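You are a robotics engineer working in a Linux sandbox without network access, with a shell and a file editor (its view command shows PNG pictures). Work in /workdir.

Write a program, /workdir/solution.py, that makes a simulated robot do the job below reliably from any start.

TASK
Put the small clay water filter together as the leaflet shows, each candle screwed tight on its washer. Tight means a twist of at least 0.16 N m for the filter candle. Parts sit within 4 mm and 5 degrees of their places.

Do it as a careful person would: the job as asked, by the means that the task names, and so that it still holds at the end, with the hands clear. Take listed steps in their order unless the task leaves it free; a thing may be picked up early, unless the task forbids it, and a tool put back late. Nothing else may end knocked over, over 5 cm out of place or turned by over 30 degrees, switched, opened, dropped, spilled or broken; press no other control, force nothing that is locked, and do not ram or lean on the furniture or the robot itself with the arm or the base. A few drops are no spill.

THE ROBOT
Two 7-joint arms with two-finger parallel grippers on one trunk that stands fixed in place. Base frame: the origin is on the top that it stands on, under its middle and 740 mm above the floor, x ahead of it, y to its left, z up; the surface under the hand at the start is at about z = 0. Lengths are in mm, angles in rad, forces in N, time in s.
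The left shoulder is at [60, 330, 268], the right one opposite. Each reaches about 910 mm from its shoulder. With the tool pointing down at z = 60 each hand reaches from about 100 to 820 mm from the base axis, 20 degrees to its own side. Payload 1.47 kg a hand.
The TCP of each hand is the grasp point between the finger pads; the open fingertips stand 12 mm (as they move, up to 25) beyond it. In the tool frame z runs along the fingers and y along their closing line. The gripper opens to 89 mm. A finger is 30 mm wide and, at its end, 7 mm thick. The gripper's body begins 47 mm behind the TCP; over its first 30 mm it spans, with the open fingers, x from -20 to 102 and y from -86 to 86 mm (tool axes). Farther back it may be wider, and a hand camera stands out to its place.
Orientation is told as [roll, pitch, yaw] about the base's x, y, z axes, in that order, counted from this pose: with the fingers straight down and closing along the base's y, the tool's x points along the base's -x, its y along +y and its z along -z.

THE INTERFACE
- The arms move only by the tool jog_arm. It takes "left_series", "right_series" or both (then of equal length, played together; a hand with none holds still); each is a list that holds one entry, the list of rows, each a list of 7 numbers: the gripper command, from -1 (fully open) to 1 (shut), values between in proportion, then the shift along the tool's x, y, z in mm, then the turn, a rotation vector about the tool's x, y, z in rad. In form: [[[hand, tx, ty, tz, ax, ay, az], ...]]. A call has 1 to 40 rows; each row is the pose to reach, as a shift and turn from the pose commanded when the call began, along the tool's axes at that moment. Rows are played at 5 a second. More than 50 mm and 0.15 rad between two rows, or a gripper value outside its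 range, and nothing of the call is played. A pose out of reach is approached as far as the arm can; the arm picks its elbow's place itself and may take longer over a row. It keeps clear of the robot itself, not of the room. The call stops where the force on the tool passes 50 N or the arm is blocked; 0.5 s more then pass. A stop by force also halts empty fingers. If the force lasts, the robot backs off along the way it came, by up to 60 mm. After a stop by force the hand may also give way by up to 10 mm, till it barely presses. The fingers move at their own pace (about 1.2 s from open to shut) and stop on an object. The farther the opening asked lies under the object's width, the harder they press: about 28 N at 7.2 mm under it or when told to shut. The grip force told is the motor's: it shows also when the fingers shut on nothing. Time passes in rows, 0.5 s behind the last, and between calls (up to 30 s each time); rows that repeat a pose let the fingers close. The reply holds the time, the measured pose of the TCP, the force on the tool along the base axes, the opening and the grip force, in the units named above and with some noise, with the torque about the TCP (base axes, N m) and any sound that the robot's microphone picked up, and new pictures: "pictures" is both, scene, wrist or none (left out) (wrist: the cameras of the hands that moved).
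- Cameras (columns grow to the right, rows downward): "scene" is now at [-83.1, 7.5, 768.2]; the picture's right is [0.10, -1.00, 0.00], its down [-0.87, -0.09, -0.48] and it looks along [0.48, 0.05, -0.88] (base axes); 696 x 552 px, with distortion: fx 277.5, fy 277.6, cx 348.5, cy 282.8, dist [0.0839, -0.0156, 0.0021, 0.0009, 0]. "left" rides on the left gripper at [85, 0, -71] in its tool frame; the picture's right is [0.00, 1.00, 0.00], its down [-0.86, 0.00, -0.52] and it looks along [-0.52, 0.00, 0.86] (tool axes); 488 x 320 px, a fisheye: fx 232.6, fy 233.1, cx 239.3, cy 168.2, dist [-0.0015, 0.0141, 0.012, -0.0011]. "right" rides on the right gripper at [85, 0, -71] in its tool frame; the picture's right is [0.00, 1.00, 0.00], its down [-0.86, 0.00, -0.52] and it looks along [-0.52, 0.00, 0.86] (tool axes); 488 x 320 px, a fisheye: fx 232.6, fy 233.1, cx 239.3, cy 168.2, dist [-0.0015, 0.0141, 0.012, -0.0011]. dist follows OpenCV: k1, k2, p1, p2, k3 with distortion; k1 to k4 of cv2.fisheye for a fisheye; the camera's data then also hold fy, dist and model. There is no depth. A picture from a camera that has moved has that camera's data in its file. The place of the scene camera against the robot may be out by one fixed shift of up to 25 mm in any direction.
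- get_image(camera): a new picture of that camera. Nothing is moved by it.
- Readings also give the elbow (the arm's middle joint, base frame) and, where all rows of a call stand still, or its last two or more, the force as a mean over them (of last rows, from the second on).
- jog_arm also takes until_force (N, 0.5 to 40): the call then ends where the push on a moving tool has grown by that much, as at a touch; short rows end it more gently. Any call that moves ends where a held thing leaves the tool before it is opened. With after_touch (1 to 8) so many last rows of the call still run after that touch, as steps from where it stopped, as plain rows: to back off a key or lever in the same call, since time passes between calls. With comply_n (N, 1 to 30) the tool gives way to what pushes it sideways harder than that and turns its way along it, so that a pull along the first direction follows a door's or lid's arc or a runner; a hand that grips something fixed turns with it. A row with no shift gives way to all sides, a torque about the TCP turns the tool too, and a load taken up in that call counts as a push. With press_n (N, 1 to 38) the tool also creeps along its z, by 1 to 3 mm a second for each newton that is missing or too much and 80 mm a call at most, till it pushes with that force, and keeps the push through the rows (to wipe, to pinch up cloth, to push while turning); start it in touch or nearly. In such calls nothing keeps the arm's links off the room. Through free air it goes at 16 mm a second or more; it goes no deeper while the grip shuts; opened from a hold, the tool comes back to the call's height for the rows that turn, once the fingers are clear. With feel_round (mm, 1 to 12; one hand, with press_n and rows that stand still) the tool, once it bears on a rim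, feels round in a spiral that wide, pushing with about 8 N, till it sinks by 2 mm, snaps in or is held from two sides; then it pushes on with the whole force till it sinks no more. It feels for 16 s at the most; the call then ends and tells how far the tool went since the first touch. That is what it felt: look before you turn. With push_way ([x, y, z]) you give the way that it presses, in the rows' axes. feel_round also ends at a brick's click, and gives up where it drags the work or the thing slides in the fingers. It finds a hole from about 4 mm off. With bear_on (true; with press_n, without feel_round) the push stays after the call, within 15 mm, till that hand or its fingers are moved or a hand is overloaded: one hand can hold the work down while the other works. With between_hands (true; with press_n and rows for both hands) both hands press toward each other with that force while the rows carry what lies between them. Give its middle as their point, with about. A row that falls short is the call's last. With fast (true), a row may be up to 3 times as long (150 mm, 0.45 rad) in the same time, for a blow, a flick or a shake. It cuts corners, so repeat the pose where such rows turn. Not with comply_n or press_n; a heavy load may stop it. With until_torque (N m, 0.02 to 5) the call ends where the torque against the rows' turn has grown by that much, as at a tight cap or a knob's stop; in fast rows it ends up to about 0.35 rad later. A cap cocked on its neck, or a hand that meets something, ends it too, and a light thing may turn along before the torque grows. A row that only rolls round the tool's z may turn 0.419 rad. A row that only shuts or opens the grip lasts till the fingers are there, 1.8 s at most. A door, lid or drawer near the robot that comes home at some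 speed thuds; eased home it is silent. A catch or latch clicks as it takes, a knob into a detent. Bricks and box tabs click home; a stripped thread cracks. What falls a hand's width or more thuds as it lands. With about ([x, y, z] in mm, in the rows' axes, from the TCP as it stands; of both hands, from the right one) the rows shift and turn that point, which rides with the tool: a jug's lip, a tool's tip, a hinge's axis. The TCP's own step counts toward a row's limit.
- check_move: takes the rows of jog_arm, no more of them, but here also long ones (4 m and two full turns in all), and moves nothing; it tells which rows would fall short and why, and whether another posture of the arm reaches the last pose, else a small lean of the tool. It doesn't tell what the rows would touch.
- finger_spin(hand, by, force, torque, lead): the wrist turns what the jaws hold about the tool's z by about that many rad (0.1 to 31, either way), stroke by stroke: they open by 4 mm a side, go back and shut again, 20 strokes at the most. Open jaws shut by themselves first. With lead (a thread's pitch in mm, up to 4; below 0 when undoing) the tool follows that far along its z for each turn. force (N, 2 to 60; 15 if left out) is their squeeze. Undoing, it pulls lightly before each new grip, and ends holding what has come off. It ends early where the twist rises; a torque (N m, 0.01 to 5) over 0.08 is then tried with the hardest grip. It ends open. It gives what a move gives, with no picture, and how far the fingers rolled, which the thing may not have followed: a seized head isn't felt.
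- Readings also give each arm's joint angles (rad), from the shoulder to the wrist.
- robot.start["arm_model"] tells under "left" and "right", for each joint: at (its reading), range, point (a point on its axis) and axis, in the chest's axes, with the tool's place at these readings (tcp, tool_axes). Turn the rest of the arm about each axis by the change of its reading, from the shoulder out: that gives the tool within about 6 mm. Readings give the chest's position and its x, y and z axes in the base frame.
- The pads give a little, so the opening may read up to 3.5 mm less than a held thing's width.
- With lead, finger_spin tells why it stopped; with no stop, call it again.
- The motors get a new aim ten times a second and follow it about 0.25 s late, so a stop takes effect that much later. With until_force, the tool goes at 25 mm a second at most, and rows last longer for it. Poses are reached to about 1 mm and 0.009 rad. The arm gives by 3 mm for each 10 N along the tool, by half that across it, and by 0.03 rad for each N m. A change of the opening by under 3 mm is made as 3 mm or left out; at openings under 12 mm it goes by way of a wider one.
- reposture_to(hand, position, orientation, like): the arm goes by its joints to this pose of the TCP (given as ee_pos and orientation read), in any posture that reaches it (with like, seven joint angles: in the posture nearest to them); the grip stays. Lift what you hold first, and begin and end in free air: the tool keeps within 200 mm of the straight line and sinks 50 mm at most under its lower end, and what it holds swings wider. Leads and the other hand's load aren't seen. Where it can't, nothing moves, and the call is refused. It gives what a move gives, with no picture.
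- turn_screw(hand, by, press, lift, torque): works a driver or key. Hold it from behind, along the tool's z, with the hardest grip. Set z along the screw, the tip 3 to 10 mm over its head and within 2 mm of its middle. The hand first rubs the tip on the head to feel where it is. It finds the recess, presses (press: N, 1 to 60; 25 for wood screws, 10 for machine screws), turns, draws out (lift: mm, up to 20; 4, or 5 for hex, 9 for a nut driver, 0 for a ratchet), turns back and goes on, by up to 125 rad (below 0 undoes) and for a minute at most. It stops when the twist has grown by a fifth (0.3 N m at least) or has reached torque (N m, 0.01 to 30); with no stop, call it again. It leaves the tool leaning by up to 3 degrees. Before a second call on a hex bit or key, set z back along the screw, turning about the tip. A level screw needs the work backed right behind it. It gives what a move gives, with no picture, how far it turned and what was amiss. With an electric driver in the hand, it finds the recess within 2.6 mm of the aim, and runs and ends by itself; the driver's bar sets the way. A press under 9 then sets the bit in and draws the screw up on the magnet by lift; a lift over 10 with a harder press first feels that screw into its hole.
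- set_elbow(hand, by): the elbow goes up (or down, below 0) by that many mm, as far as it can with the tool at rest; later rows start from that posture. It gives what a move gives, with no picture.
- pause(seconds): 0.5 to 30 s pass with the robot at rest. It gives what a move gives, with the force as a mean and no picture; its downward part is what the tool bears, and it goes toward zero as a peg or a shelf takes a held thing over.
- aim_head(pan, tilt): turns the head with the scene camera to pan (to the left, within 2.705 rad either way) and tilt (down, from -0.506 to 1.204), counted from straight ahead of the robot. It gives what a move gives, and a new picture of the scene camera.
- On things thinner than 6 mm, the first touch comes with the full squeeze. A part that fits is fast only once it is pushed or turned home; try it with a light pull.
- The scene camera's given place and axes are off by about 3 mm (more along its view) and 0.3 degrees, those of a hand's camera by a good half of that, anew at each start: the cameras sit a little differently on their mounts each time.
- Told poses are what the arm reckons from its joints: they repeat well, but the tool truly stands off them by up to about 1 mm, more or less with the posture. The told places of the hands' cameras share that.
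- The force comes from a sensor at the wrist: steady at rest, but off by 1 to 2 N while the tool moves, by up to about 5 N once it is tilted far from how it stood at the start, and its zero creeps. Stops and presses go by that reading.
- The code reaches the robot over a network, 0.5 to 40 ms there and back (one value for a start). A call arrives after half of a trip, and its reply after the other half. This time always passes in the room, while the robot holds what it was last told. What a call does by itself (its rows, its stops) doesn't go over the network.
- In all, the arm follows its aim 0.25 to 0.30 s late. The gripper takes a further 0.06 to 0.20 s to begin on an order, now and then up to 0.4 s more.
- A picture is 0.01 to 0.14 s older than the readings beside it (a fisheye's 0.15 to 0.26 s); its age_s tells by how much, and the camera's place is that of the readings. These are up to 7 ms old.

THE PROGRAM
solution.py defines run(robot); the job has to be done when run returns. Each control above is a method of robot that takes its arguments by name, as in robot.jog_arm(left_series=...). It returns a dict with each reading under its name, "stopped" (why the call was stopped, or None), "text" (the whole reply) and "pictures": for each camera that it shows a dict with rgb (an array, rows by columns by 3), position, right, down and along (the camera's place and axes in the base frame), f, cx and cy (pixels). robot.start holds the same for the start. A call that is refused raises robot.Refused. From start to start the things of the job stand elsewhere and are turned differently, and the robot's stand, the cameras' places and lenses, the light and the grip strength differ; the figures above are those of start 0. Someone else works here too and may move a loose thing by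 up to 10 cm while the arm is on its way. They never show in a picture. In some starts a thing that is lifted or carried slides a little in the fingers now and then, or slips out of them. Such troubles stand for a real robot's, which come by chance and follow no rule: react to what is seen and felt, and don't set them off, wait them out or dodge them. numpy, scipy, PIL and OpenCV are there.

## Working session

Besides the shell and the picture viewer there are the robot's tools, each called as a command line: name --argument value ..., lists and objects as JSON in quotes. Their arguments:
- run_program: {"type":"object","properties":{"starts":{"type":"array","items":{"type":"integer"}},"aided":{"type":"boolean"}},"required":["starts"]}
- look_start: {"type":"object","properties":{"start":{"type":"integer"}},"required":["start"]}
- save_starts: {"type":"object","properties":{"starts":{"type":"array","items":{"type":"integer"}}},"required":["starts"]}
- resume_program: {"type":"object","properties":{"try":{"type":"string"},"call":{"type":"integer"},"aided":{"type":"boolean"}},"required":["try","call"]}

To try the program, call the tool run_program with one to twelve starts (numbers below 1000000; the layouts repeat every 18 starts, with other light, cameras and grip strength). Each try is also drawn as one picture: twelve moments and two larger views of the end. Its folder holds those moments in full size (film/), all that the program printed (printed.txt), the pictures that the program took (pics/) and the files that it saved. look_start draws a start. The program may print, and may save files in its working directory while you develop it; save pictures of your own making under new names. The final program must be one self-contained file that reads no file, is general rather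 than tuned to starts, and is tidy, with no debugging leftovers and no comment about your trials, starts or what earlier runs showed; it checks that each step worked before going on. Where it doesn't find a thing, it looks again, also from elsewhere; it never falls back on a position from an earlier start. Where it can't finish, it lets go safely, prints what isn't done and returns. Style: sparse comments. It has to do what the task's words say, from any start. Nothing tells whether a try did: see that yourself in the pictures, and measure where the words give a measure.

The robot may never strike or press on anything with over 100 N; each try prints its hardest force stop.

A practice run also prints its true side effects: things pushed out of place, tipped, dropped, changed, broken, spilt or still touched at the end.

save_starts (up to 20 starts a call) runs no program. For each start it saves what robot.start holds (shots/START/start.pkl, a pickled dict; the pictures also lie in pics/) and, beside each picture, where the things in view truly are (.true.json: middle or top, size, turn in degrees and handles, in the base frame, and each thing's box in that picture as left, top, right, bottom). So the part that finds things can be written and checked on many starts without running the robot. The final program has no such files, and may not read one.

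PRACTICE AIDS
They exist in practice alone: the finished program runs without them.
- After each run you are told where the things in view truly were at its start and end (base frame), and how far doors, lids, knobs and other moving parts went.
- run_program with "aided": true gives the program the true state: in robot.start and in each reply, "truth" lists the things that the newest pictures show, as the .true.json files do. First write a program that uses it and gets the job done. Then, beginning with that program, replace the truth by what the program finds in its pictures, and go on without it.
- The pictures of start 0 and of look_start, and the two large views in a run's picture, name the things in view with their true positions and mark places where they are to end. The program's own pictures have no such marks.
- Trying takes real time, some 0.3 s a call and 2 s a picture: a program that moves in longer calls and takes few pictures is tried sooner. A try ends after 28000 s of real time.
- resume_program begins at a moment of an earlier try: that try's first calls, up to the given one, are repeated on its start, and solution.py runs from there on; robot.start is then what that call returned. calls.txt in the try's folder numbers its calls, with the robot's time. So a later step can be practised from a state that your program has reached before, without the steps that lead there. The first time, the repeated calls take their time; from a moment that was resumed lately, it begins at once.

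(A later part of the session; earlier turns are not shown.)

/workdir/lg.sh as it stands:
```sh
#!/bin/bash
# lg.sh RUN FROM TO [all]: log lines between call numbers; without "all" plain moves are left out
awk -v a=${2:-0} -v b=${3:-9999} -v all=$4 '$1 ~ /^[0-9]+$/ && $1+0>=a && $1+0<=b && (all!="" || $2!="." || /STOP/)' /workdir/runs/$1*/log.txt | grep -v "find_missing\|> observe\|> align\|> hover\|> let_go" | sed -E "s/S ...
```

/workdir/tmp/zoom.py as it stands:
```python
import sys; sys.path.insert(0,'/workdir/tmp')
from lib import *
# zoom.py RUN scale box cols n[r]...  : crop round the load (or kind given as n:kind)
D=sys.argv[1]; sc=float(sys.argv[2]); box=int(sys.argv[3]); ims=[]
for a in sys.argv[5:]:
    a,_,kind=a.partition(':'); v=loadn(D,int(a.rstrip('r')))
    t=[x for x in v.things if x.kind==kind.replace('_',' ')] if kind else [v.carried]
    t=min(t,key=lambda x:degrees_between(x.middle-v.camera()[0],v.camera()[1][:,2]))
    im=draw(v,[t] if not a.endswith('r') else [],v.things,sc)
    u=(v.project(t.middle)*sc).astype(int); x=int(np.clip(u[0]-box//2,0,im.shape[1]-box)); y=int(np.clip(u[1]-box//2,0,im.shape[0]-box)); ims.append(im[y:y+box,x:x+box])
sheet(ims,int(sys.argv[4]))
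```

```bash
cd /workdir && grep -n 'v053\|v53\|v54\|v52' runs/041_start112/log.txt | cut -c1-130; N=$(grep 'v5[23]' runs/041_start112/log.txt | tail -1 | awk '{print $1}'); W=140 ./lg.sh 041_start112 $N $((N+62)) all | grep -v 'approach' | sed -E 's/ w [0-9.]+ g [0-9.]+//' | head -75
```

```text
343: 302  = measure True q0.91 [v52] <plate [373.1  81.9 164. ] tilt 0.0> err[0.1 0.9 0. ] tt0 ty-48.0 yaw -78.5 [1]
347: 305  = check_load q0.65/0.65 v53 mid [-0.3 -0.1 37.7] axis [  0.4  -0.2 -57.3] err[-0.7 -0.1  0.5] tt0 ty-101.0
348: 305  = measure True q0.96 [v52,v53] <plate [372.8  81.8 164. ] tilt 0.0> err[-0.2  0.8  0. ] tt0 ty-48.0 yaw -78.4 [1, 2]
408: 357    = measure True q0.90 [v54] <candle [763.1 281.3  34.3] tilt 90.0> err[-0.9  0.3  0.3] tt91 ty117.0
411: 360   = measure True q0.90 [v54,v55] <candle [763.1 281.1  34. ] tilt 90.0> err[-0.9  0.1  0. ] tt91 ty117.0
 305 = check_load q0.65/0.65 v53 mid [-0.3 -0.1 37.7] axis [0.4 -0.2 -57.3] err[-0.7 -0.1 0.5] tt0 ty-101.0
 305 = measure True q0.96 [v52,v53] <plate [372.8 81.8 164.] tilt 0.0> err[-0.2 0.8 0.] tt0 ty-48.0 yaw -78.4 [1, 2]
 306 = weight 2.10
 307 . jog r t496 [403.6 109.5 269.7] F [0.3 0.2 -2.2] Mz 0.02 q7 -2.22 force': 5} 
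 308 . jog r t497 [404.5 110.6 269.3] F [0.2 0.2 -2.2] Mz 0.02 q7 -2.22 
 309 . jog r t499 [404.7 109.6 269.8] F [0. 0.6 -2.2] Mz 0.01 q7 -2.22 
 310 . jog r t500 [404.1 110.1 270.1] F [0.3 0.3 -2.1] Mz 0.01 q7 -2.22 
 311 . jog r t504 [403.8 110. 255.3] F [-0.2 0.7 -3.3] Mz 0.02 q7 -2.22 force': 1.5} STOP 16
 311 = lower False off [-0.1 0. 0.8]
 311 > screw R
 312 = twisting 0.030
 313 . jog r t514 [404.8 109.9 254.] F [0.1 -0.8 -1.4] Mz 0.04 q7 2.58 torque': 0.08} 
 314 . jog r t515 [403.8 109.8 254.] F [0.2 0.5 -0.9] Mz 0.01 q7 2.58 
 315 . jog r t516 [404.9 110.6 253.8] F [0.1 0.4 -0.8] Mz 0.01 q7 2.58 
 316 . jog r t519 [404.9 110.3 253.8] F [0.1 1.1 -1.3] Mz 0.02 q7 -2.58 
 317 . jog r t521 [404.6 110.3 253.9] F [0.1 0.7 -0.7] Mz 0.05 q7 -2.57 
 318 . jog r t529 [404.9 110.7 252.4] F [-0.2 0.7 -0.9] Mz 0.02 q7 2.58 torque': 0.08} 
 319 . jog r t530 [405. 110.7 252.4] F [0.2 0.5 -1.] Mz 0.01 q7 2.58 
 320 . jog r t531 [404.8 111.5 252.5] F [0.3 0.5 -0.7] Mz 0.01 q7 2.58 
 321 . jog r t534 [404.4 111.5 252.6] F [0.1 0.4 -0.9] Mz 0.01 q7 -2.57 
 322 . jog r t536 [405.3 110.6 252.6] F [-0.8 -2.3 -0.2] Mz 0.02 q7 -2.57 
 323 . jog r t546 [404.8 111.1 251.] F [-0.9 -1.8 1.2] Mz 0.03 q7 2.58 torque': 0.08} 
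 324 . jog r t547 [405. 111.3 250.2] F [-0.2 0.4 -0.9] Mz 0.01 q7 2.57 
 325 . jog r t548 [404.9 111.3 250.2] F [-0.3 0.5 -0.9] Mz 0.01 q7 2.57 
 326 . jog r t551 [404.5 111.6 251.2] F [-0.1 0.4 -1.] Mz 0.01 q7 -2.57 
 327 . jog r t553 [405. 111.5 250.5] F [-0.9 -2.4 0.1] Mz 0.05 q7 -2.57 
 328 . jog r t554 [405.3 111.2 250.4] F [-0.9 -2.8 -0.2] Mz 0.05 q7 -1.95 torque': 0.08} 
 329 . jog r t563 [404.5 111.4 250.] F [-2.3 -1.1 -0.5] Mz 0.05 q7 0.30 torque': 0.08} 
 330 . jog r t568 [404.9 109.6 248.9] F [0.3 -0.4 -0.8] Mz -0.01 q7 1.57 torque': 0.08} STOP 24
 331 . jog r t569 [404.2 109.4 249.3] F [-1.9 -1. 0.9] Mz 0.19 q7 1.60 
 332 = twisting 0.060
 333 . jog r t571 [404.9 108.6 249.2] F [-0.6 -1.3 -1.1] Mz 0.16 q7 1.64 
 334 = twisting 0.120
 335 . jog r t572 [404.9 108.7 249.3] F [-1. -3.1 -0.3] Mz 0.28 q7 1.68 
 336 = twisting 0.200
 337 . jog r t574 [405.3 108.5 249.4] F [-0.9 -3.5 -0.3] Mz 0.27 q7 1.72 
 338 = twisting 0.200
 339 . jog r t576 [405.6 108.2 249.6] F [0.1 -4.7 0.1] Mz 0.34 q7 1.75 
 340 = twisting 0.280
 341 . jog r t578 [405.7 108. 249.5] F [-0.4 -5.3 0.2] Mz 0.3 q7 1.79 
 342 = twisting 0.260
 343 . jog r t579 [404.6 107.7 249.5] F [-1.3 -5.8 0.4] Mz 0.26 q7 1.84 
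 344 = twisting 0.230
 345 . jog r t581 [403.7 108.1 249.6] F [-2.8 -5.2 0.7] Mz 0.2 q7 1.87 
 346 = twisting 0.200
 347 . jog r t583 [403.1 109.1 249.4] F [-3.2 -4.9 0.7] Mz 0.21 q7 1.91 
 348 = twisting 0.140
 349 . jog r t586 [402.5 108.2 249.3] F [-0.1 0.6 -0.9] Mz 0.02 q7 1.92 
 350 . jog r t588 [404.8 109.5 298.8] F [0. 0.6 -1.] Mz 0.01 q7 1.93 
 350 #### step 8 call 350 cpu 35
 350 > mount_candle 2
 351 . rep r t590 [455.9 -232.5 403.4] F [0.2 0.7 -0.8] Mz 0.01 q7 0.96 
 352 . rep r t592 [281.3 -423.6 439.6] F [0. 0.7 -0.9] Mz 0.02 q7 0.01 
 352 > pick L <candle [764.3 276.8 34.5] tilt 90.0>
 353 . jog l t593 [281. 423.4 440.3] F [0.1 0.4 0.2] Mz 0.02 q7 0.01 
 354 . rep l t594 [525.6 403.8 361.4] F [0.1 -0.3 -0.4] Mz 0.02 q7 0.07 
 355 . rep l t596 [702.3 274.1 191.2] F [0.3 -0.1 0.2] Mz 0.02 q7 0.12 
 357 = measure True q0.90 [v54] <candle [763.1 281.3 34.3] tilt 90.0> err[-0.9 0.3 0.3] tt91 ty117.0
 358 . rep l t599 [751.8 265.6 119.5] F [-0.1 -0.1 0.] Mz 0.02 q7 0.60 
 360 = measure True q0.90 [v54,v55] <candle [763.1 281.1 34.] tilt 90.0> err[-0.9 0.1 0.] tt91 ty117.0
 361 . jog l t601 [750.3 267.9 90.7] F [-0.1 0.4 -0.2] Mz 0.01 q7 0.61 
 362 . jog l t604 [750.4 273.1 45.9] F [-0.2 0.3 0.3] Mz 0.01 q7 0.61 force': 4} 
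 363 . jog l t606 [750.4 273.2 45.8] F [-0.5 0.4 0.5] Mz 0.01 q7 0.61 
 363 > ease_out
 364 . jog l t607 [749.5 273.2 85.6] F [0.1 0.1 -1.1] Mz 0.01 q7 0.60 
 364 > hand_over L
 365 . rep l t611 [441.4 -53.9 299.7] F [0.1 0.7 -0.7] Mz 0.04 q7 -1.59 
 367 = check_load q0.81/0.81 v56 mid [14.5 0.4 12.2] axis [57.2 -0. 2.4] err[-0.7 1.2 -0.3] tt46 ty-19.0
```

```bash
cd /workdir && python tmp/zoom.py 041_start116 2 600 2 68:lower_pot 69:lower_pot 71:lower_pot 72:lower_pot; W=150 ./lg.sh 041_start118 335 375 | grep -v 'twisting' | head -40
```

```text
 336 > pick L <candle [557. 648.8 27.6] tilt 82.9>
 336 = approach [554.7 663.8 36.7] z[0. -0. -10.] x[1.6 -9.9 0.] cost 0.2 q[-0.2 0.6 -0.5 1.6 0.3 1. -2.2]
 340 = measure True q0.89 [v54] <candle [557.1 651.1 27.4] tilt 82.9> err[-0.9 0.1 1.4] tt84 ty10.0
 340 = approach [554.6 666. 36.5] z[0. -0. -10.] x[-1.6 9.9 -0.] cost 0.7 q[-0.2 0.6 -0.5 1.6 0.3 1. 0.9]
 343 = measure True q0.92 [v54,v55] <candle [557.1 651.3 26.5] tilt 83.0> err[-0.9 0.3 0.5] tt84 ty10.0
 346 > ease_out
 347 > set_aside L
 347 = approach [420.3 -95.2 49.1] z[1.2 0. -9.9] x[9.9 -0. 1.2] cost 0.7 q[0.9 0.4 0. 1.9 -0.1 0.8 1.]
 351 = check_load q0.43/0.56 v56 mid [-16.5 0.9 12.6] axis [-56.9 1. -6.6] err[-16.9 -0.2 23.4] tt149 ty-91.0
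 352 . jog l t621 [421.3 -94. 94.5] w 44.0 g 19.4 F [0.4 0.1 -1.4] Mz 0.01 q7 1.01 force': 5} STOP 5
 353 ! align Failed the candle met something on its way down
 353 ! set_aside Failed the candle met something on its way down
 353 ! mount_candle Failed the candle met something on its way down
 353 > recover the candle met something on its way down 1
 353 > mount_candle 2
 353 > set_aside L
 353 = approach [418.6 3. 51.9] z[1. 0.6 -9.9] x[8.7 4.8 1.2] cost 1.3 q[0.8 0.2 0. 2.2 -0.2 0.7 1.4]
 356 = check_load q0.42/0.57 v57 mid [-15.8 0.8 9.5] axis [-56.8 0.7 -7.3] err[-13.6 -7.6 26.5] tt146 ty-62.0
 357 . jog l t628 [418.3 3.6 93.6] w 44.0 g 19.4 F [0.3 0.6 -1.7] Mz 0.0 q7 1.43 force': 5} STOP 5
 358 ! align Failed the candle met something on its way down
 358 ! set_aside Failed the candle met something on its way down
 358 ! mount_candle Failed the candle met something on its way down
 358 > recover the candle met something on its way down 2
 358 > mount_candle 2
 358 > set_aside L
 358 = approach [448.3 -177.3 49.] z[1.1 0.7 -9.9] x[8.7 4.8 1.3] cost 2.7 q[1. 0.7 0. 1.4 -0.1 1. 1.5]
 361 = check_load q0.41/0.57 v58 mid [-23.5 1.5 7.9] axis [-56.9 1.8 -6.9] err[-20.3 -12.6 26.5] tt145 ty-61.0
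 362 . jog l t634 [450.9 -175.8 92.4] w 44.0 g 19.2 F [0.5 0.9 -1.4] Mz 0.0 q7 1.54 force': 5} STOP 5
 363 ! align Failed the candle met something on its way down
 363 ! set_aside Failed the candle met something on its way down
 363 ! mount_candle Failed the candle met something on its way down
 363 > recover the candle met something on its way down 3
 363 > mount_candle 2
 363 > set_aside L
 363 = approach [560.1 -173.2 48.2] z[1. 0.6 -9.9] x[8.8 4.7 1.2] cost 4.5 q[0.8 1. 0. 0.9 -0.1 1.2 1.4]
 366 = check_load q0.23/0.42 v59 mid [-14.5 0.9 13.6] axis [-57. 0.5 6.2] err[-10.6 -6.7 20.7] tt141 ty-62.0
 367 . jog l t640 [559.4 -173.8 88.5] w 44.0 g 19.3 F [0.4 0.5 -1.2] Mz 0.0 q7 1.32 force': 5} STOP 6
 368 ! align Failed the candle met something on its way down
 368 ! set_aside Failed the candle met something on its way down
 368 ! mount_candle Failed the candle met something on its way down
```

View /workdir/tmp/v.png

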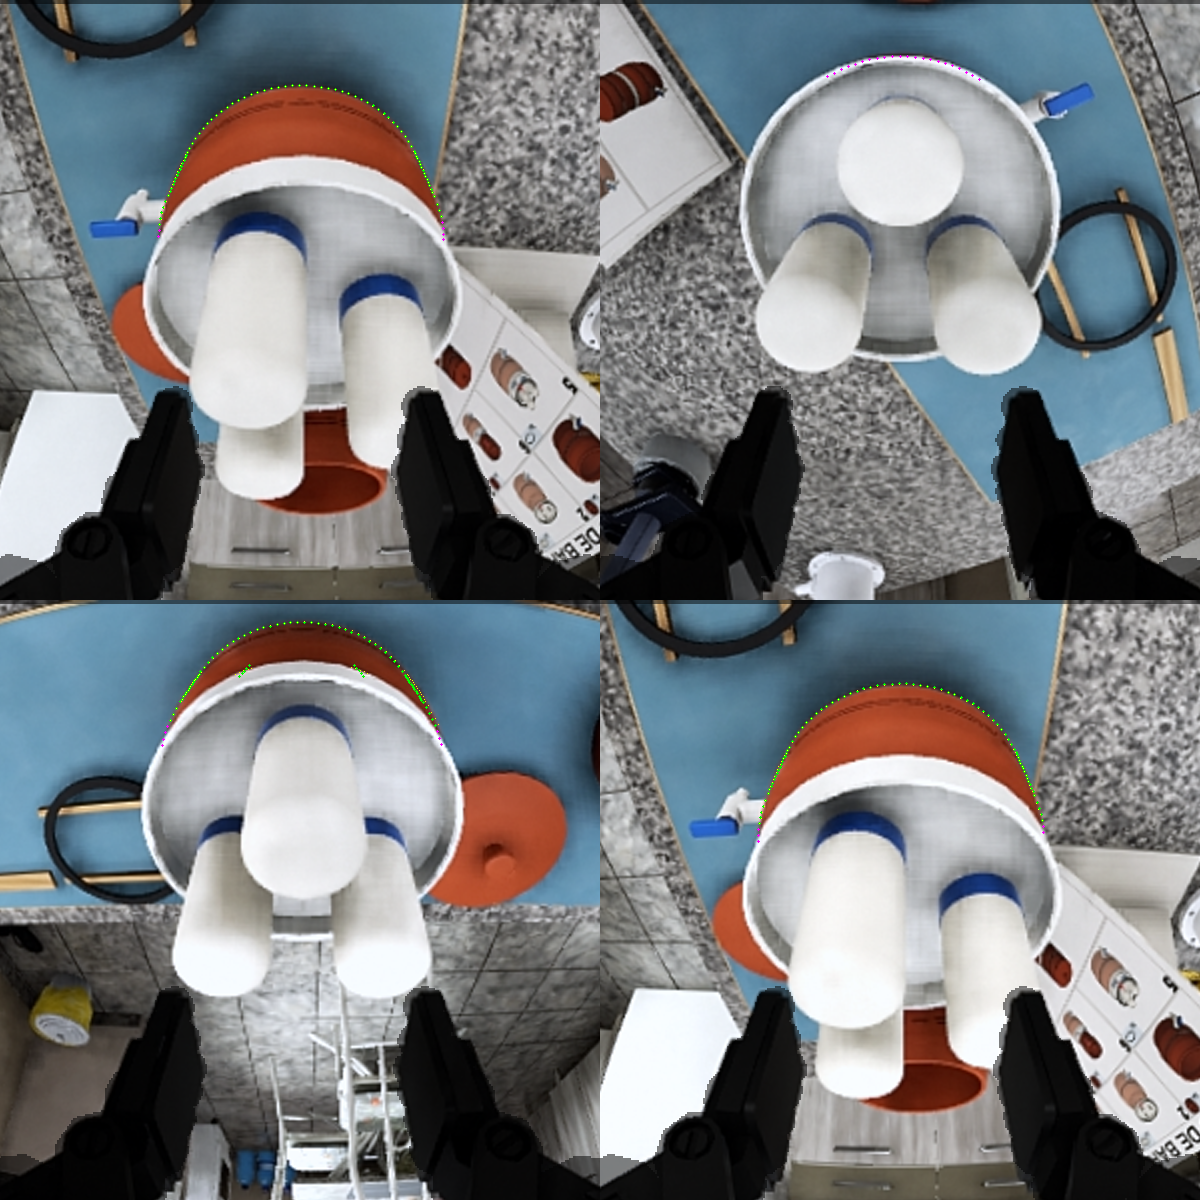

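```bash
cd /workdir && wc -l src/*.py && cat src/e_steps.py
```

```text
  362 src/a_geometry.py
  419 src/b_vision.py
  321 src/c_motion.py
  462 src/d_cell.py
  469 src/e_steps.py
 2033 total


# ---------------------------------------------------------------- the leaflet's steps

PITCH, TIGHT, TIGHT_ENOUGH, CANDLE_WEIGHT = 2.0, 0.255, 0.2, 1.2
PLATE_SEAT, WASHER_SQUASHED, RING_THICK = 137.0, 3.5, 5.0


class Job(Cell):

    def attempt(self, step, tries=12):
        for arm in self.arms:
            arm.shunned.clear()
        for failures in range(1, tries):
            try:
                return step()
            except Failed as failure:
                print(f"{failure}; trying again")
                self.recover(failure, failures)
        return step()

    def recover(self, failure, failures):
        """Gets the hands clear, and sees to it that the next try goes about it differently."""
        for arm in self.arms:
            arm.shunned.append(arm.goal)
            with contextlib.suppress(Failed):
                self.check_grip(arm)
            if arm.room(arm.q)[0] < 15:
                with contextlib.suppress(Failed):
                    arm.rise(0)
            if arm.held and (isinstance(failure, (Askew, Blocked)) or failures % 4 == 0):
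                with contextlib.suppress(Failed):
                    self.set_aside(arm)
        if isinstance(failure, Lost) and failure.thing in self.loose(failure.thing.kind) and failure.thing.kind != "lower pot":
            self.things.remove(failure.thing)
            self.vacant.append(failure.thing.middle)

    def fetch(self, kind, suits=lambda arm, thing: True):
        """Takes a loose thing of the kind, unless one is in a hand already; returns the arm."""
        for arm in self.arms:
            if arm.held and arm.held.kind == kind:
                return arm
            if arm.held:
                self.set_aside(arm)
        if not self.loose(kind):
            self.hunt([kind])
        return self.pick_any(sorted(self.loose(kind), key=lambda thing: norm(thing.p - self.the("lower pot").p)), suits)

    def pick_any(self, things, suits=lambda arm, thing: True):
        """Takes the first of the things that a hand can get at, with a hand that suits it if it can; returns the arm."""
        for remedy in (self.look_again, self.make_room, None):
            choices = [(arm, thing) for thing in things for arm in self.arms if arm.distance(thing) < 880]
            choices.sort(key=lambda pair: (not suits(*pair), pair[0] is not self.nearer(pair[1])))
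            for arm, thing in choices:
                with contextlib.suppress(Blocked):
                    self.pick(self.use(arm), thing)
                    return arm
            if remedy:
                remedy(things[0])
        raise Failed(f"no hand can get at the {things[0].kind}")

    def look_again(self, thing):
        arm = self.use(self.nearer(thing))
        for each in [thing] + self.neighbours(thing, 90):
            self.observe(arm, each)

    def make_room(self, thing):
        """Moves away the loose thing that crowds this one most."""
        for other in self.neighbours(thing, 90):
            for arm in sorted(self.arms, key=lambda a: a.distance(other)):
                with contextlib.suppress(Blocked):
                    self.pick(self.use(arm), other)
                    return self.set_aside(arm, away_from=thing)

    def inspect(self, arm, thing):
        """Two slanting views of a thing from different sides."""
        views = [self.picture(arm, thing, 40)]
        return views + [self.picture(arm, thing, 40, views)]

    def take_hold(self, arm, thing):
        """Grips a thing that stands in its place."""
        release = GRIPS[thing.kind].release
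        arm.set_opening(release)
        p, R, cost = axial_grasps(thing, self.board)
        i, q = arm.approach(p, R, cost, -55 * R[:, :, 2], release, lambda q: np.abs(arm.roll_room(1, q) - 4))
        arm.travel(q)
        self.grasp(arm, thing, p[i], R[i])

    def secure_candles(self):
        """Candles that lie on the board's very edge may roll off, so they are moved farther in."""
        for _ in range(8):
            for arm in self.arms:
                if arm.held:
                    self.set_aside(arm)
            risky = [c for c in self.loose("candle") if c.tilt > 25 and c.middle[2] > 31 and self.board.inset(c.middle) < 18]
            if risky:
                self.pick_any(sorted(risky, key=lambda candle: self.board.inset(candle.middle)))
            elif self.lacks(["candle"]):
                self.hunt(["candle"])
            else:
                return
        raise Failed("the candles won't stay on the board")

    # ---- plate

    def place_plate(self):
        arm = self.fetch("plate")
        plate, pot = arm.held, self.the("lower pot")
        self.observe(arm, pot)
        seat = Thing("plate", flat(pot.middle) + UP * (BOARD_TOP + PLATE_SEAT))
        self.hover(arm, [seat], 45, spins=bearing(-self.tap) + PLATE_LEAD + fan(3))
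        self.check_load(arm)
        self.align(arm, seat, 14)
        if not self.lower(arm, seat, 3.5):
            arm.shift(UP * 20)
            raise Failed("the plate doesn't go into the pot's mouth")
        self.let_go(arm)
        self.shift(plate, Thing("plate", flat(plate.p) + UP * seat.p[2], turn(UP * bearing(plate.R[:, 0]))))
        if not self.measure(plate, self.inspect(arm, plate), loosely=True):
            raise Failed("the plate isn't on the pot")
        if plate.tilt > 2 or norm(plate.p - seat.p) > 5:
            raise Failed("the plate sits askew")
        self.shift(plate, Thing("plate", flat(plate.p) + UP * seat.p[2], turn(UP * bearing(plate.R[:, 0]))))
        self.mounted.append(plate)

    def sight_stud(self, arm, stud):
        """Measures the plate with this stud in sight; returns the views."""
        plate, views = self.the("plate"), []
        for _ in range(3):
            top = plate.studs[stud] + UP
            views.append(arm.view(top + 6 * heading(fan(4)), 170, 10, views, self.occluders(plate)))
            if self.measure(plate, views[-1:]) and stud in self.studs_seen:
                return views[-1:]
        self.observe(arm, plate)
        raise Failed("can't see the stud")

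    # ---- washers

    def place_washer(self, stud):
        arm = self.fetch("washer")
        washer, plate = arm.held, self.the("plate")
        views = self.sight_stud(arm, stud)
        self.hover(arm, [Thing("washer", plate.studs[stud] - UP * STUD_LENGTH)], 55)
        self.measure(plate, views + [self.check_load(arm)])
        seat = Thing("washer", plate.studs[stud] - UP * STUD_LENGTH)
        if not any(height < 11 for height in self.pecks(arm, seat, STUD_LENGTH, 5)):
            raise Askew("the washer doesn't go onto its stud")
        self.let_go(arm)
        if not self.washer_lies(arm, washer, seat):
            self.tamp(arm, seat)
            if not self.washer_lies(arm, washer, seat):
                raise Failed("the washer doesn't lie round its stud")
        self.mounted.append(washer)

    def washer_lies(self, arm, washer, seat):
        self.shift(washer, seat)
        seen = self.measure(washer, [arm.look(), self.picture(arm, washer)], loosely=True)
        return seen and washer.tilt < 6 and norm(washer.p - seat.p) < 3

    def tamp(self, arm, seat):
        """Pushes a washer that hangs on its stud down, with a fingertip on either side of the stud."""
        opening = 20
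        arm.set_opening(opening)
        p, R = np.tile(seat.at(seat.height + fingertip(opening)), (12, 1)), down(fan(12)[:, None])
        i, q = arm.approach(p, R, np.zeros(12), UP * 45, opening)
        arm.travel(q)
        arm.line(p[i], R[i], step=2, until_force=3)
        arm.rise(45)

    def pecks(self, arm, seat, length, clear):
        """Lowers the load onto a stud of that length again and again, a little aside each time; yields where it bears."""
        close, highest = [np.zeros(3), *1.3 * heading(fan(6))], 0.0
        for asides in (close, close + [*2.4 * heading(fan(12) + 0.25)]):
            self.align(arm, seat, length + clear)
            p, R = arm.aim
            for aside in asides:
                if aside.any():
                    arm.play([(flat(arm.aim[0]) + UP * p[2], R)] + [(p + aside, R)] * 2)
                self.lower(arm, seat, 0, forces=[1.5])
                highest = max(highest, arm.carried.p[2] - seat.p[2])
                yield arm.carried.p[2] - seat.p[2]
                if asides is close and highest > length + 0.3:
                    break
            # The camera is unsure of how far off the load is; the height at which it bore on the stud settles that.
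            ray = arm.carried.p - arm.pose[0] - arm.pose[1] @ arm.eye
            arm.load.p += arm.pose[1].T @ ray * np.clip(length - 1 - highest, -8, 4) / ray[2]
            arm.line(flat(arm.aim[0]) + UP * (p[2] + 3))
        arm.shift(UP * 25)

    # ---- candles

    def reaching(self, stud):
        over = np.tile(self.the("plate").studs[stud] + UP * 190, (4, 1))
        return [arm for arm in self.arms if len(arm.chain.postures(over, down(fan(4)[:, None]))[0])] or self.arms

    def fetch_candle(self, stud):
        """Gets a candle, held by its white end, into a hand that reaches over the stud; returns that arm."""
        able = self.reaching(stud)
        for _ in range(4):
            arm = self.fetch("candle", lambda a, candle: (a.other if candle.tilt > 25 else a) in able and a.distance(candle) < 620)
            slant, height = degrees_between(arm.load.axis, -UP), (UP * 11 - arm.load.p) @ arm.load.axis
            if slant < 12 and arm in able:
                return arm
            if passable(height, slant) and arm.other in able:
                return self.hand_over(arm)
            self.set_aside(arm)
        raise Failed("can't get a candle into the right grip")

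    def mount_candle(self, stud):
        arm, plate = self.regain_candle(stud) or self.start_candle(stud), self.the("plate")
        candle, tight = arm.held, self.screw(arm)
        if not tight and not self.threaded(arm):
            raise Askew("the candle doesn't catch its thread")
        self.anchor, self.screwer = arm.carried.p, arm
        self.let_go(arm, 50)
        if not tight:
            raise Failed("the candle doesn't tighten")
        self.shift(candle, Thing("candle", plate.studs[stud] - UP * (STUD_LENGTH - WASHER_SQUASHED)))
        self.mounted.append(candle)

    def start_candle(self, stud):
        """Sets a candle onto the stud; returns the arm that holds it."""
        arm, plate = self.fetch_candle(stud), self.the("plate")
        views = self.sight_stud(arm, stud)
        self.hover(arm, [Thing("candle", plate.studs[stud] - UP * STUD_ENTRY)], 105,
                   q_cost=lambda q: np.abs(arm.roll_room(1, q) - 5))
        self.measure(plate, views + [self.check_load(arm)])
        if degrees_between(arm.load.axis, -UP) > 5:
            raise Askew("the candle has slid in the fingers")
        arm.burden = arm.weight()
        for height in self.pecks(arm, Thing("candle", plate.studs[stud] - UP * STUD_ENTRY), STUD_ENTRY, 9):
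            if height < 3.5 or self.threaded(arm):
                return arm
        raise Askew("the candle doesn't go onto its stud")

    def regain_candle(self, stud):
        """Takes hold of a candle that was left on the stud, if there is one; returns that arm."""
        plate = self.the("plate")
        for candle in self.loose("candle"):
            if norm(flat(candle.p - plate.studs[stud])) < 25 and all(candle is not arm.held for arm in self.arms):
                arm = self.use(min(self.reaching(stud), key=lambda a: a.distance(candle)))
                self.observe(arm, candle)
                if candle.tilt < 6 and norm(flat(candle.p - plate.studs[stud])) < 25:
                    arm.burden = arm.weight() + CANDLE_WEIGHT
                    self.take_hold(arm, candle)
                    arm.hold(candle)
                    return arm
        return None

    @staticmethod
    def threaded(arm):
        """Whether the candle has caught its thread: a light pull then takes up the plate's weight too."""
        arm.shift(UP * 4, step=2)
        caught = arm.weight() > arm.burden + 1.0
        if caught:
            arm.shift(-UP * 4, step=2)
        return caught

    def screw(self, arm):
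        """Turns the held candle in, stroke by stroke; tells whether the wrist then feels it tight."""
        turned, slack = 0.0, arm.twisting()
        while turned < 40:
            if arm.roll_room(1) < 0.7:
                self.regrip(arm)
            before, slow = arm.pose[1], turned > 16
            stroke = min(arm.roll_room(1), 2.3 if slow else max(16.1 - turned, 0.5))
            free = arm.twist(stroke, arm.carried.p, PITCH, 0.06 if slow else 0.145, until_torque=0.08)
            turned += stroke if free else wrap(bearing(before[:, 0]) - bearing(arm.pose[1][:, 0]) - stroke / 2) + stroke / 2
            self.check_grip(arm)
            if not free:
                break
        return self.tighten(arm, slack)

    def tighten(self, arm, slack):
        """Small turns under a light push, which keeps the pot from turning along."""
        if arm.roll_room(1) < 0.35:
            self.regrip(arm)
        peak = 0.0
        for step in range(14):
            arm.aim = arm.aim[0] - UP * (0.3 if step else 1.3), arm.aim[1]
            arm.twist(0.04, arm.carried.p, PITCH, 0.04)
            peak = max(peak, arm.twisting() - slack)
            if peak > (TIGHT if step < 8 else TIGHT_ENOUGH):
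                return True
        return False

    def regrip(self, arm):
        candle = arm.carried
        arm.set_opening(GRIPS["candle"].release)
        arm.line(flat(candle.p) + UP * arm.aim[0][2], down(bearing(-arm.aim[1][:, 0])), settle=0)
        arm.twist(-arm.roll_room(-1), arm.aim[0], 0, 0.4)
        arm.trim(np.zeros(3), candle.p)
        arm.set_opening(0)
        arm.hold(arm.held, Thing("candle", flat(arm.pose[0]) + UP * candle.p[2]))

    def centre_plate(self):
        """Tightening shifts and turns the plate; the last candle serves as a handle to bring it back."""
        arm, plate, pot, handle = self.use(self.screwer), self.the("plate"), self.the("lower pot"), self.mounted[-1]
        for tries_left in (2, 1, 0):
            views = self.inspect(arm, plate)
            if not (self.measure(plate, views) and self.measure(pot, views)):
                self.observe(arm, plate)
                raise Failed("can't make out how the plate sits")
            lag = bearing(self.anchor - plate.p) - bearing(handle.p - plate.p)
            self.shift(plate, Thing("plate", plate.p, turn(UP * lag) @ plate.R))
            # It is turned clockwise only, the way that keeps the candle tight.
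            excess = max(0.0, (bearing(plate.R[:, 0]) - bearing(-self.tap) + 0.06) % (2 * np.pi / 3) - 0.06)
            if norm(flat(pot.p - plate.p)) < 1 and excess < 0.05 or not tries_left:
                return
            goal = Thing("plate", flat(pot.p) + UP * plate.p[2], turn(-UP * excess) @ plate.R)
            self.take_hold(arm, handle)
            (p, R), poses = arm.aim, []
            for k in np.linspace(0, 1, 4 + int(excess / 0.04))[1:]:
                spin = turn(-UP * excess * k)
                poses.append((plate.p + (goal.p - plate.p) * k + spin @ (p - plate.p), spin @ R))
            arm.play(poses + poses[-1:])
            self.shift(plate, goal)
            self.anchor = arm.pose[0]
            arm.set_opening(GRIPS["candle"].release)
            arm.rise(50)

    # ---- sealing ring

    def place_ring(self):
        plate = self.the("plate")
        inside = [ring for ring in self.loose("ring") if norm(ring.p - plate.at(PLATE_FLOOR)) < 40
                  and all(ring is not arm.held for arm in self.arms)]
        ring = inside[0] if inside else self.lay_ring()
        for _ in range(3):
            self.find_ring(self.use(self.nearer(ring)), ring)
            if ring.tilt < 3.3 and norm(ring.p - plate.at(PLATE_FLOOR + 2)) < 4:
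                self.shift(ring, Thing("ring", flat(ring.p) + UP * plate.at(PLATE_FLOOR)[2]))
                self.mounted.append(ring)
                return
            self.nudge_ring(ring)
        raise Failed("the ring doesn't lie on the plate's floor")

    def lay_ring(self):
        """Lowers the ring over the candles and lets it go; returns it."""
        arm = self.fetch("ring")
        ring, plate = arm.held, self.the("plate")
        views = self.observe(arm, plate)
        for drop in range(22, 50, 3):
            with contextlib.suppress(Blocked):
                self.hover(arm, [Thing("ring", plate.at(PLATE_FLOOR + drop))], 115 - drop, spins=fan(72))
                break
        else:
            raise Blocked("no room for the ring")
        self.check_load(arm)
        self.align(arm, Thing("ring", plate.at(PLATE_FLOOR)), drop + 8)
        self.measure(plate, views + [self.check_load(arm)])
        # The fingers don't fit between the candles and the rim, so the ring is let go with their tips just over the rim.
        tips = arm.pose[0][2] - fingertip(arm.width) - plate.at(plate.height)[2]
        height = arm.carried.p[2] - plate.at(PLATE_FLOOR)[2] - tips + drop - 19.5
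        self.align(arm, Thing("ring", plate.at(PLATE_FLOOR)), height, 0.35)
        self.let_go(arm)
        return ring

    def find_ring(self, arm, ring):
        """Measures the ring in the plate by its inner edge, as the outer one lies in the rim's shadow."""
        plate = self.the("plate")
        self.shift(ring, Thing("ring", plate.at(PLATE_FLOOR)))
        views = [self.picture(arm, ring, 25)]
        views.append(self.picture(arm, ring, 25, views))
        trials = [Thing("ring", plate.at(PLATE_FLOOR + 9), turn(0.115 * way)) for way in heading(fan(6))]
        best = 0.0, None
        for trial in [ring.copy()] + trials + [Thing("ring", plate.at(plate.height))]:
            quality = fit(trial, views, near(trial, 10, 6, 4), self.occluders(ring), within=ring.radius - 5)
            best = max(best, (quality, trial), key=lambda pair: pair[0])
            if best[0] > 0.85:
                break
        if best[0] < 0.5:
            raise Lost(ring)
        self.shift(ring, best[1])

    def nudge_ring(self, ring):
        """Pushes the side of the ring that hangs on the rim inward, with the tips of the shut fingers."""
        plate = self.the("plate")
        out = unit(flat(-ring.axis if ring.tilt > 3.3 else ring.p - plate.p))
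        lean, quarter = np.transpose(list(itertools.product((0.0, 0.2, 0.4), range(4))))
        leaning = turn(np.cross(UP, out) * lean[:, None])
        R = leaning @ down((bearing(out) + quarter * np.pi / 2)[:, None])
        edge = plate.at(plate.height + 2) + out * (plate.radius + 7)
        p = edge + leaning @ out * np.where(quarter % 2, 7, 15)[:, None] - R[:, :, 2] * fingertip(0)
        for arm in sorted(self.arms, key=lambda a: a.distance(ring)):
            with contextlib.suppress(Blocked):
                self.use(arm).set_opening(0)
                i, q = arm.approach(p, R, 3 * lean + 2 * (quarter != 2), UP * 60 + out * 10, 0)
                arm.travel(q)
                if arm.line(p[i], R[i], step=5, until_force=4):
                    arm.shift(-out * (plate.radius + 7 - ring.radius + 1), step=1, until_force=3)
                arm.shift(out * 8)
                arm.rise(50)
                return

    # ---- upper pot and lid

    def stack(self, kind, base, height, rise, entry):
        """Sets a thing of the kind on the base, whose rim stands entry over the seat."""
        arm = self.fetch(kind)
        thing, pot, before = arm.held, self.the("lower pot"), base.at(height)
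        self.observe(arm, base)
        guesses_of_axis = [p for p in (base.p, before, pot.p) if norm(flat(p - base.p)) < 3]
        seat = Thing(kind, flat(np.mean(guesses_of_axis, 0)) + UP * base.at(height)[2])
        self.hover(arm, [seat], rise)
        self.check_load(arm)
        if rise > entry + 40:
            self.align(arm, seat, rise - 5)
            self.align(arm, seat, entry + 8)
            self.check_load(arm)
        self.set_down(arm, seat, entry + 4)
        for tries_left in (2, 1, 0):
            views = self.inspect(arm, thing)
            if not self.measure(thing, views, loosely=True):
                raise Failed(f"the {kind} isn't in its place")
            if thing.tilt > 3 or norm(thing.p - seat.p) > 5.5:
                raise Failed(f"the {kind} sits askew")
            self.shift(thing, Thing(kind, flat(thing.middle) + UP * seat.p[2]))
            if not self.measure(pot, views) or norm(flat(pot.middle - thing.p)) < 2 or not tries_left:
                break
            seat = Thing(kind, flat(pot.middle) + UP * seat.p[2])
            self.take_hold(arm, thing)
            arm.hold(thing)
            arm.shift(UP * 3, step=2)
            self.set_down(arm, seat, 3)
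        self.mounted.append(thing)

    def set_down(self, arm, seat, height):
        thing = arm.held
        self.align(arm, seat, height)
        if not self.lower(arm, seat, 3.5, forces=(4, 4), beyond=9):
            arm.shift(UP * 25)
            raise Failed(f"the {thing.kind} doesn't go home")
        self.let_go(arm)
        self.shift(thing, seat)

    def place_upper_pot(self):
        plate = self.the("plate")
        self.stack("upper pot", plate, PLATE_FLOOR + RING_THICK, 112, plate.height - PLATE_FLOOR - RING_THICK)

    def place_lid(self):
        pot = self.the("upper pot")
        self.stack("lid", pot, pot.height - LID_SPIGOT, 45, LID_SPIGOT)

    def withdraw(self):
        for arm in self.arms:
            with contextlib.suppress(Failed):
                if arm.held:
                    self.set_aside(arm)
            with contextlib.suppress(Failed):
                arm.park()


def run(robot):
    job = Job(robot)
    steps = [("finding the parts", job.survey), ("securing the candles", job.secure_candles), ("the plate", job.place_plate)]
    steps += [(f"washer {stud + 1}", functools.partial(job.place_washer, stud)) for stud in range(3)]
    steps += [(f"candle {stud + 1}", functools.partial(job.mount_candle, stud)) for stud in range(3)]
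    steps += [("centring the plate", job.centre_plate), ("the sealing ring", job.place_ring),
              ("the upper pot", job.place_upper_pot), ("the lid", job.place_lid)]
    for done, (_, step) in enumerate(steps):
        try:
            job.attempt(step)
        except Failed as failure:
            print(f"Stopped: {failure}. Not done: {', '.join(name for name, _ in steps[done:])}.")
            break
    else:
        print("The filter is put together.")
    job.withdraw()
```

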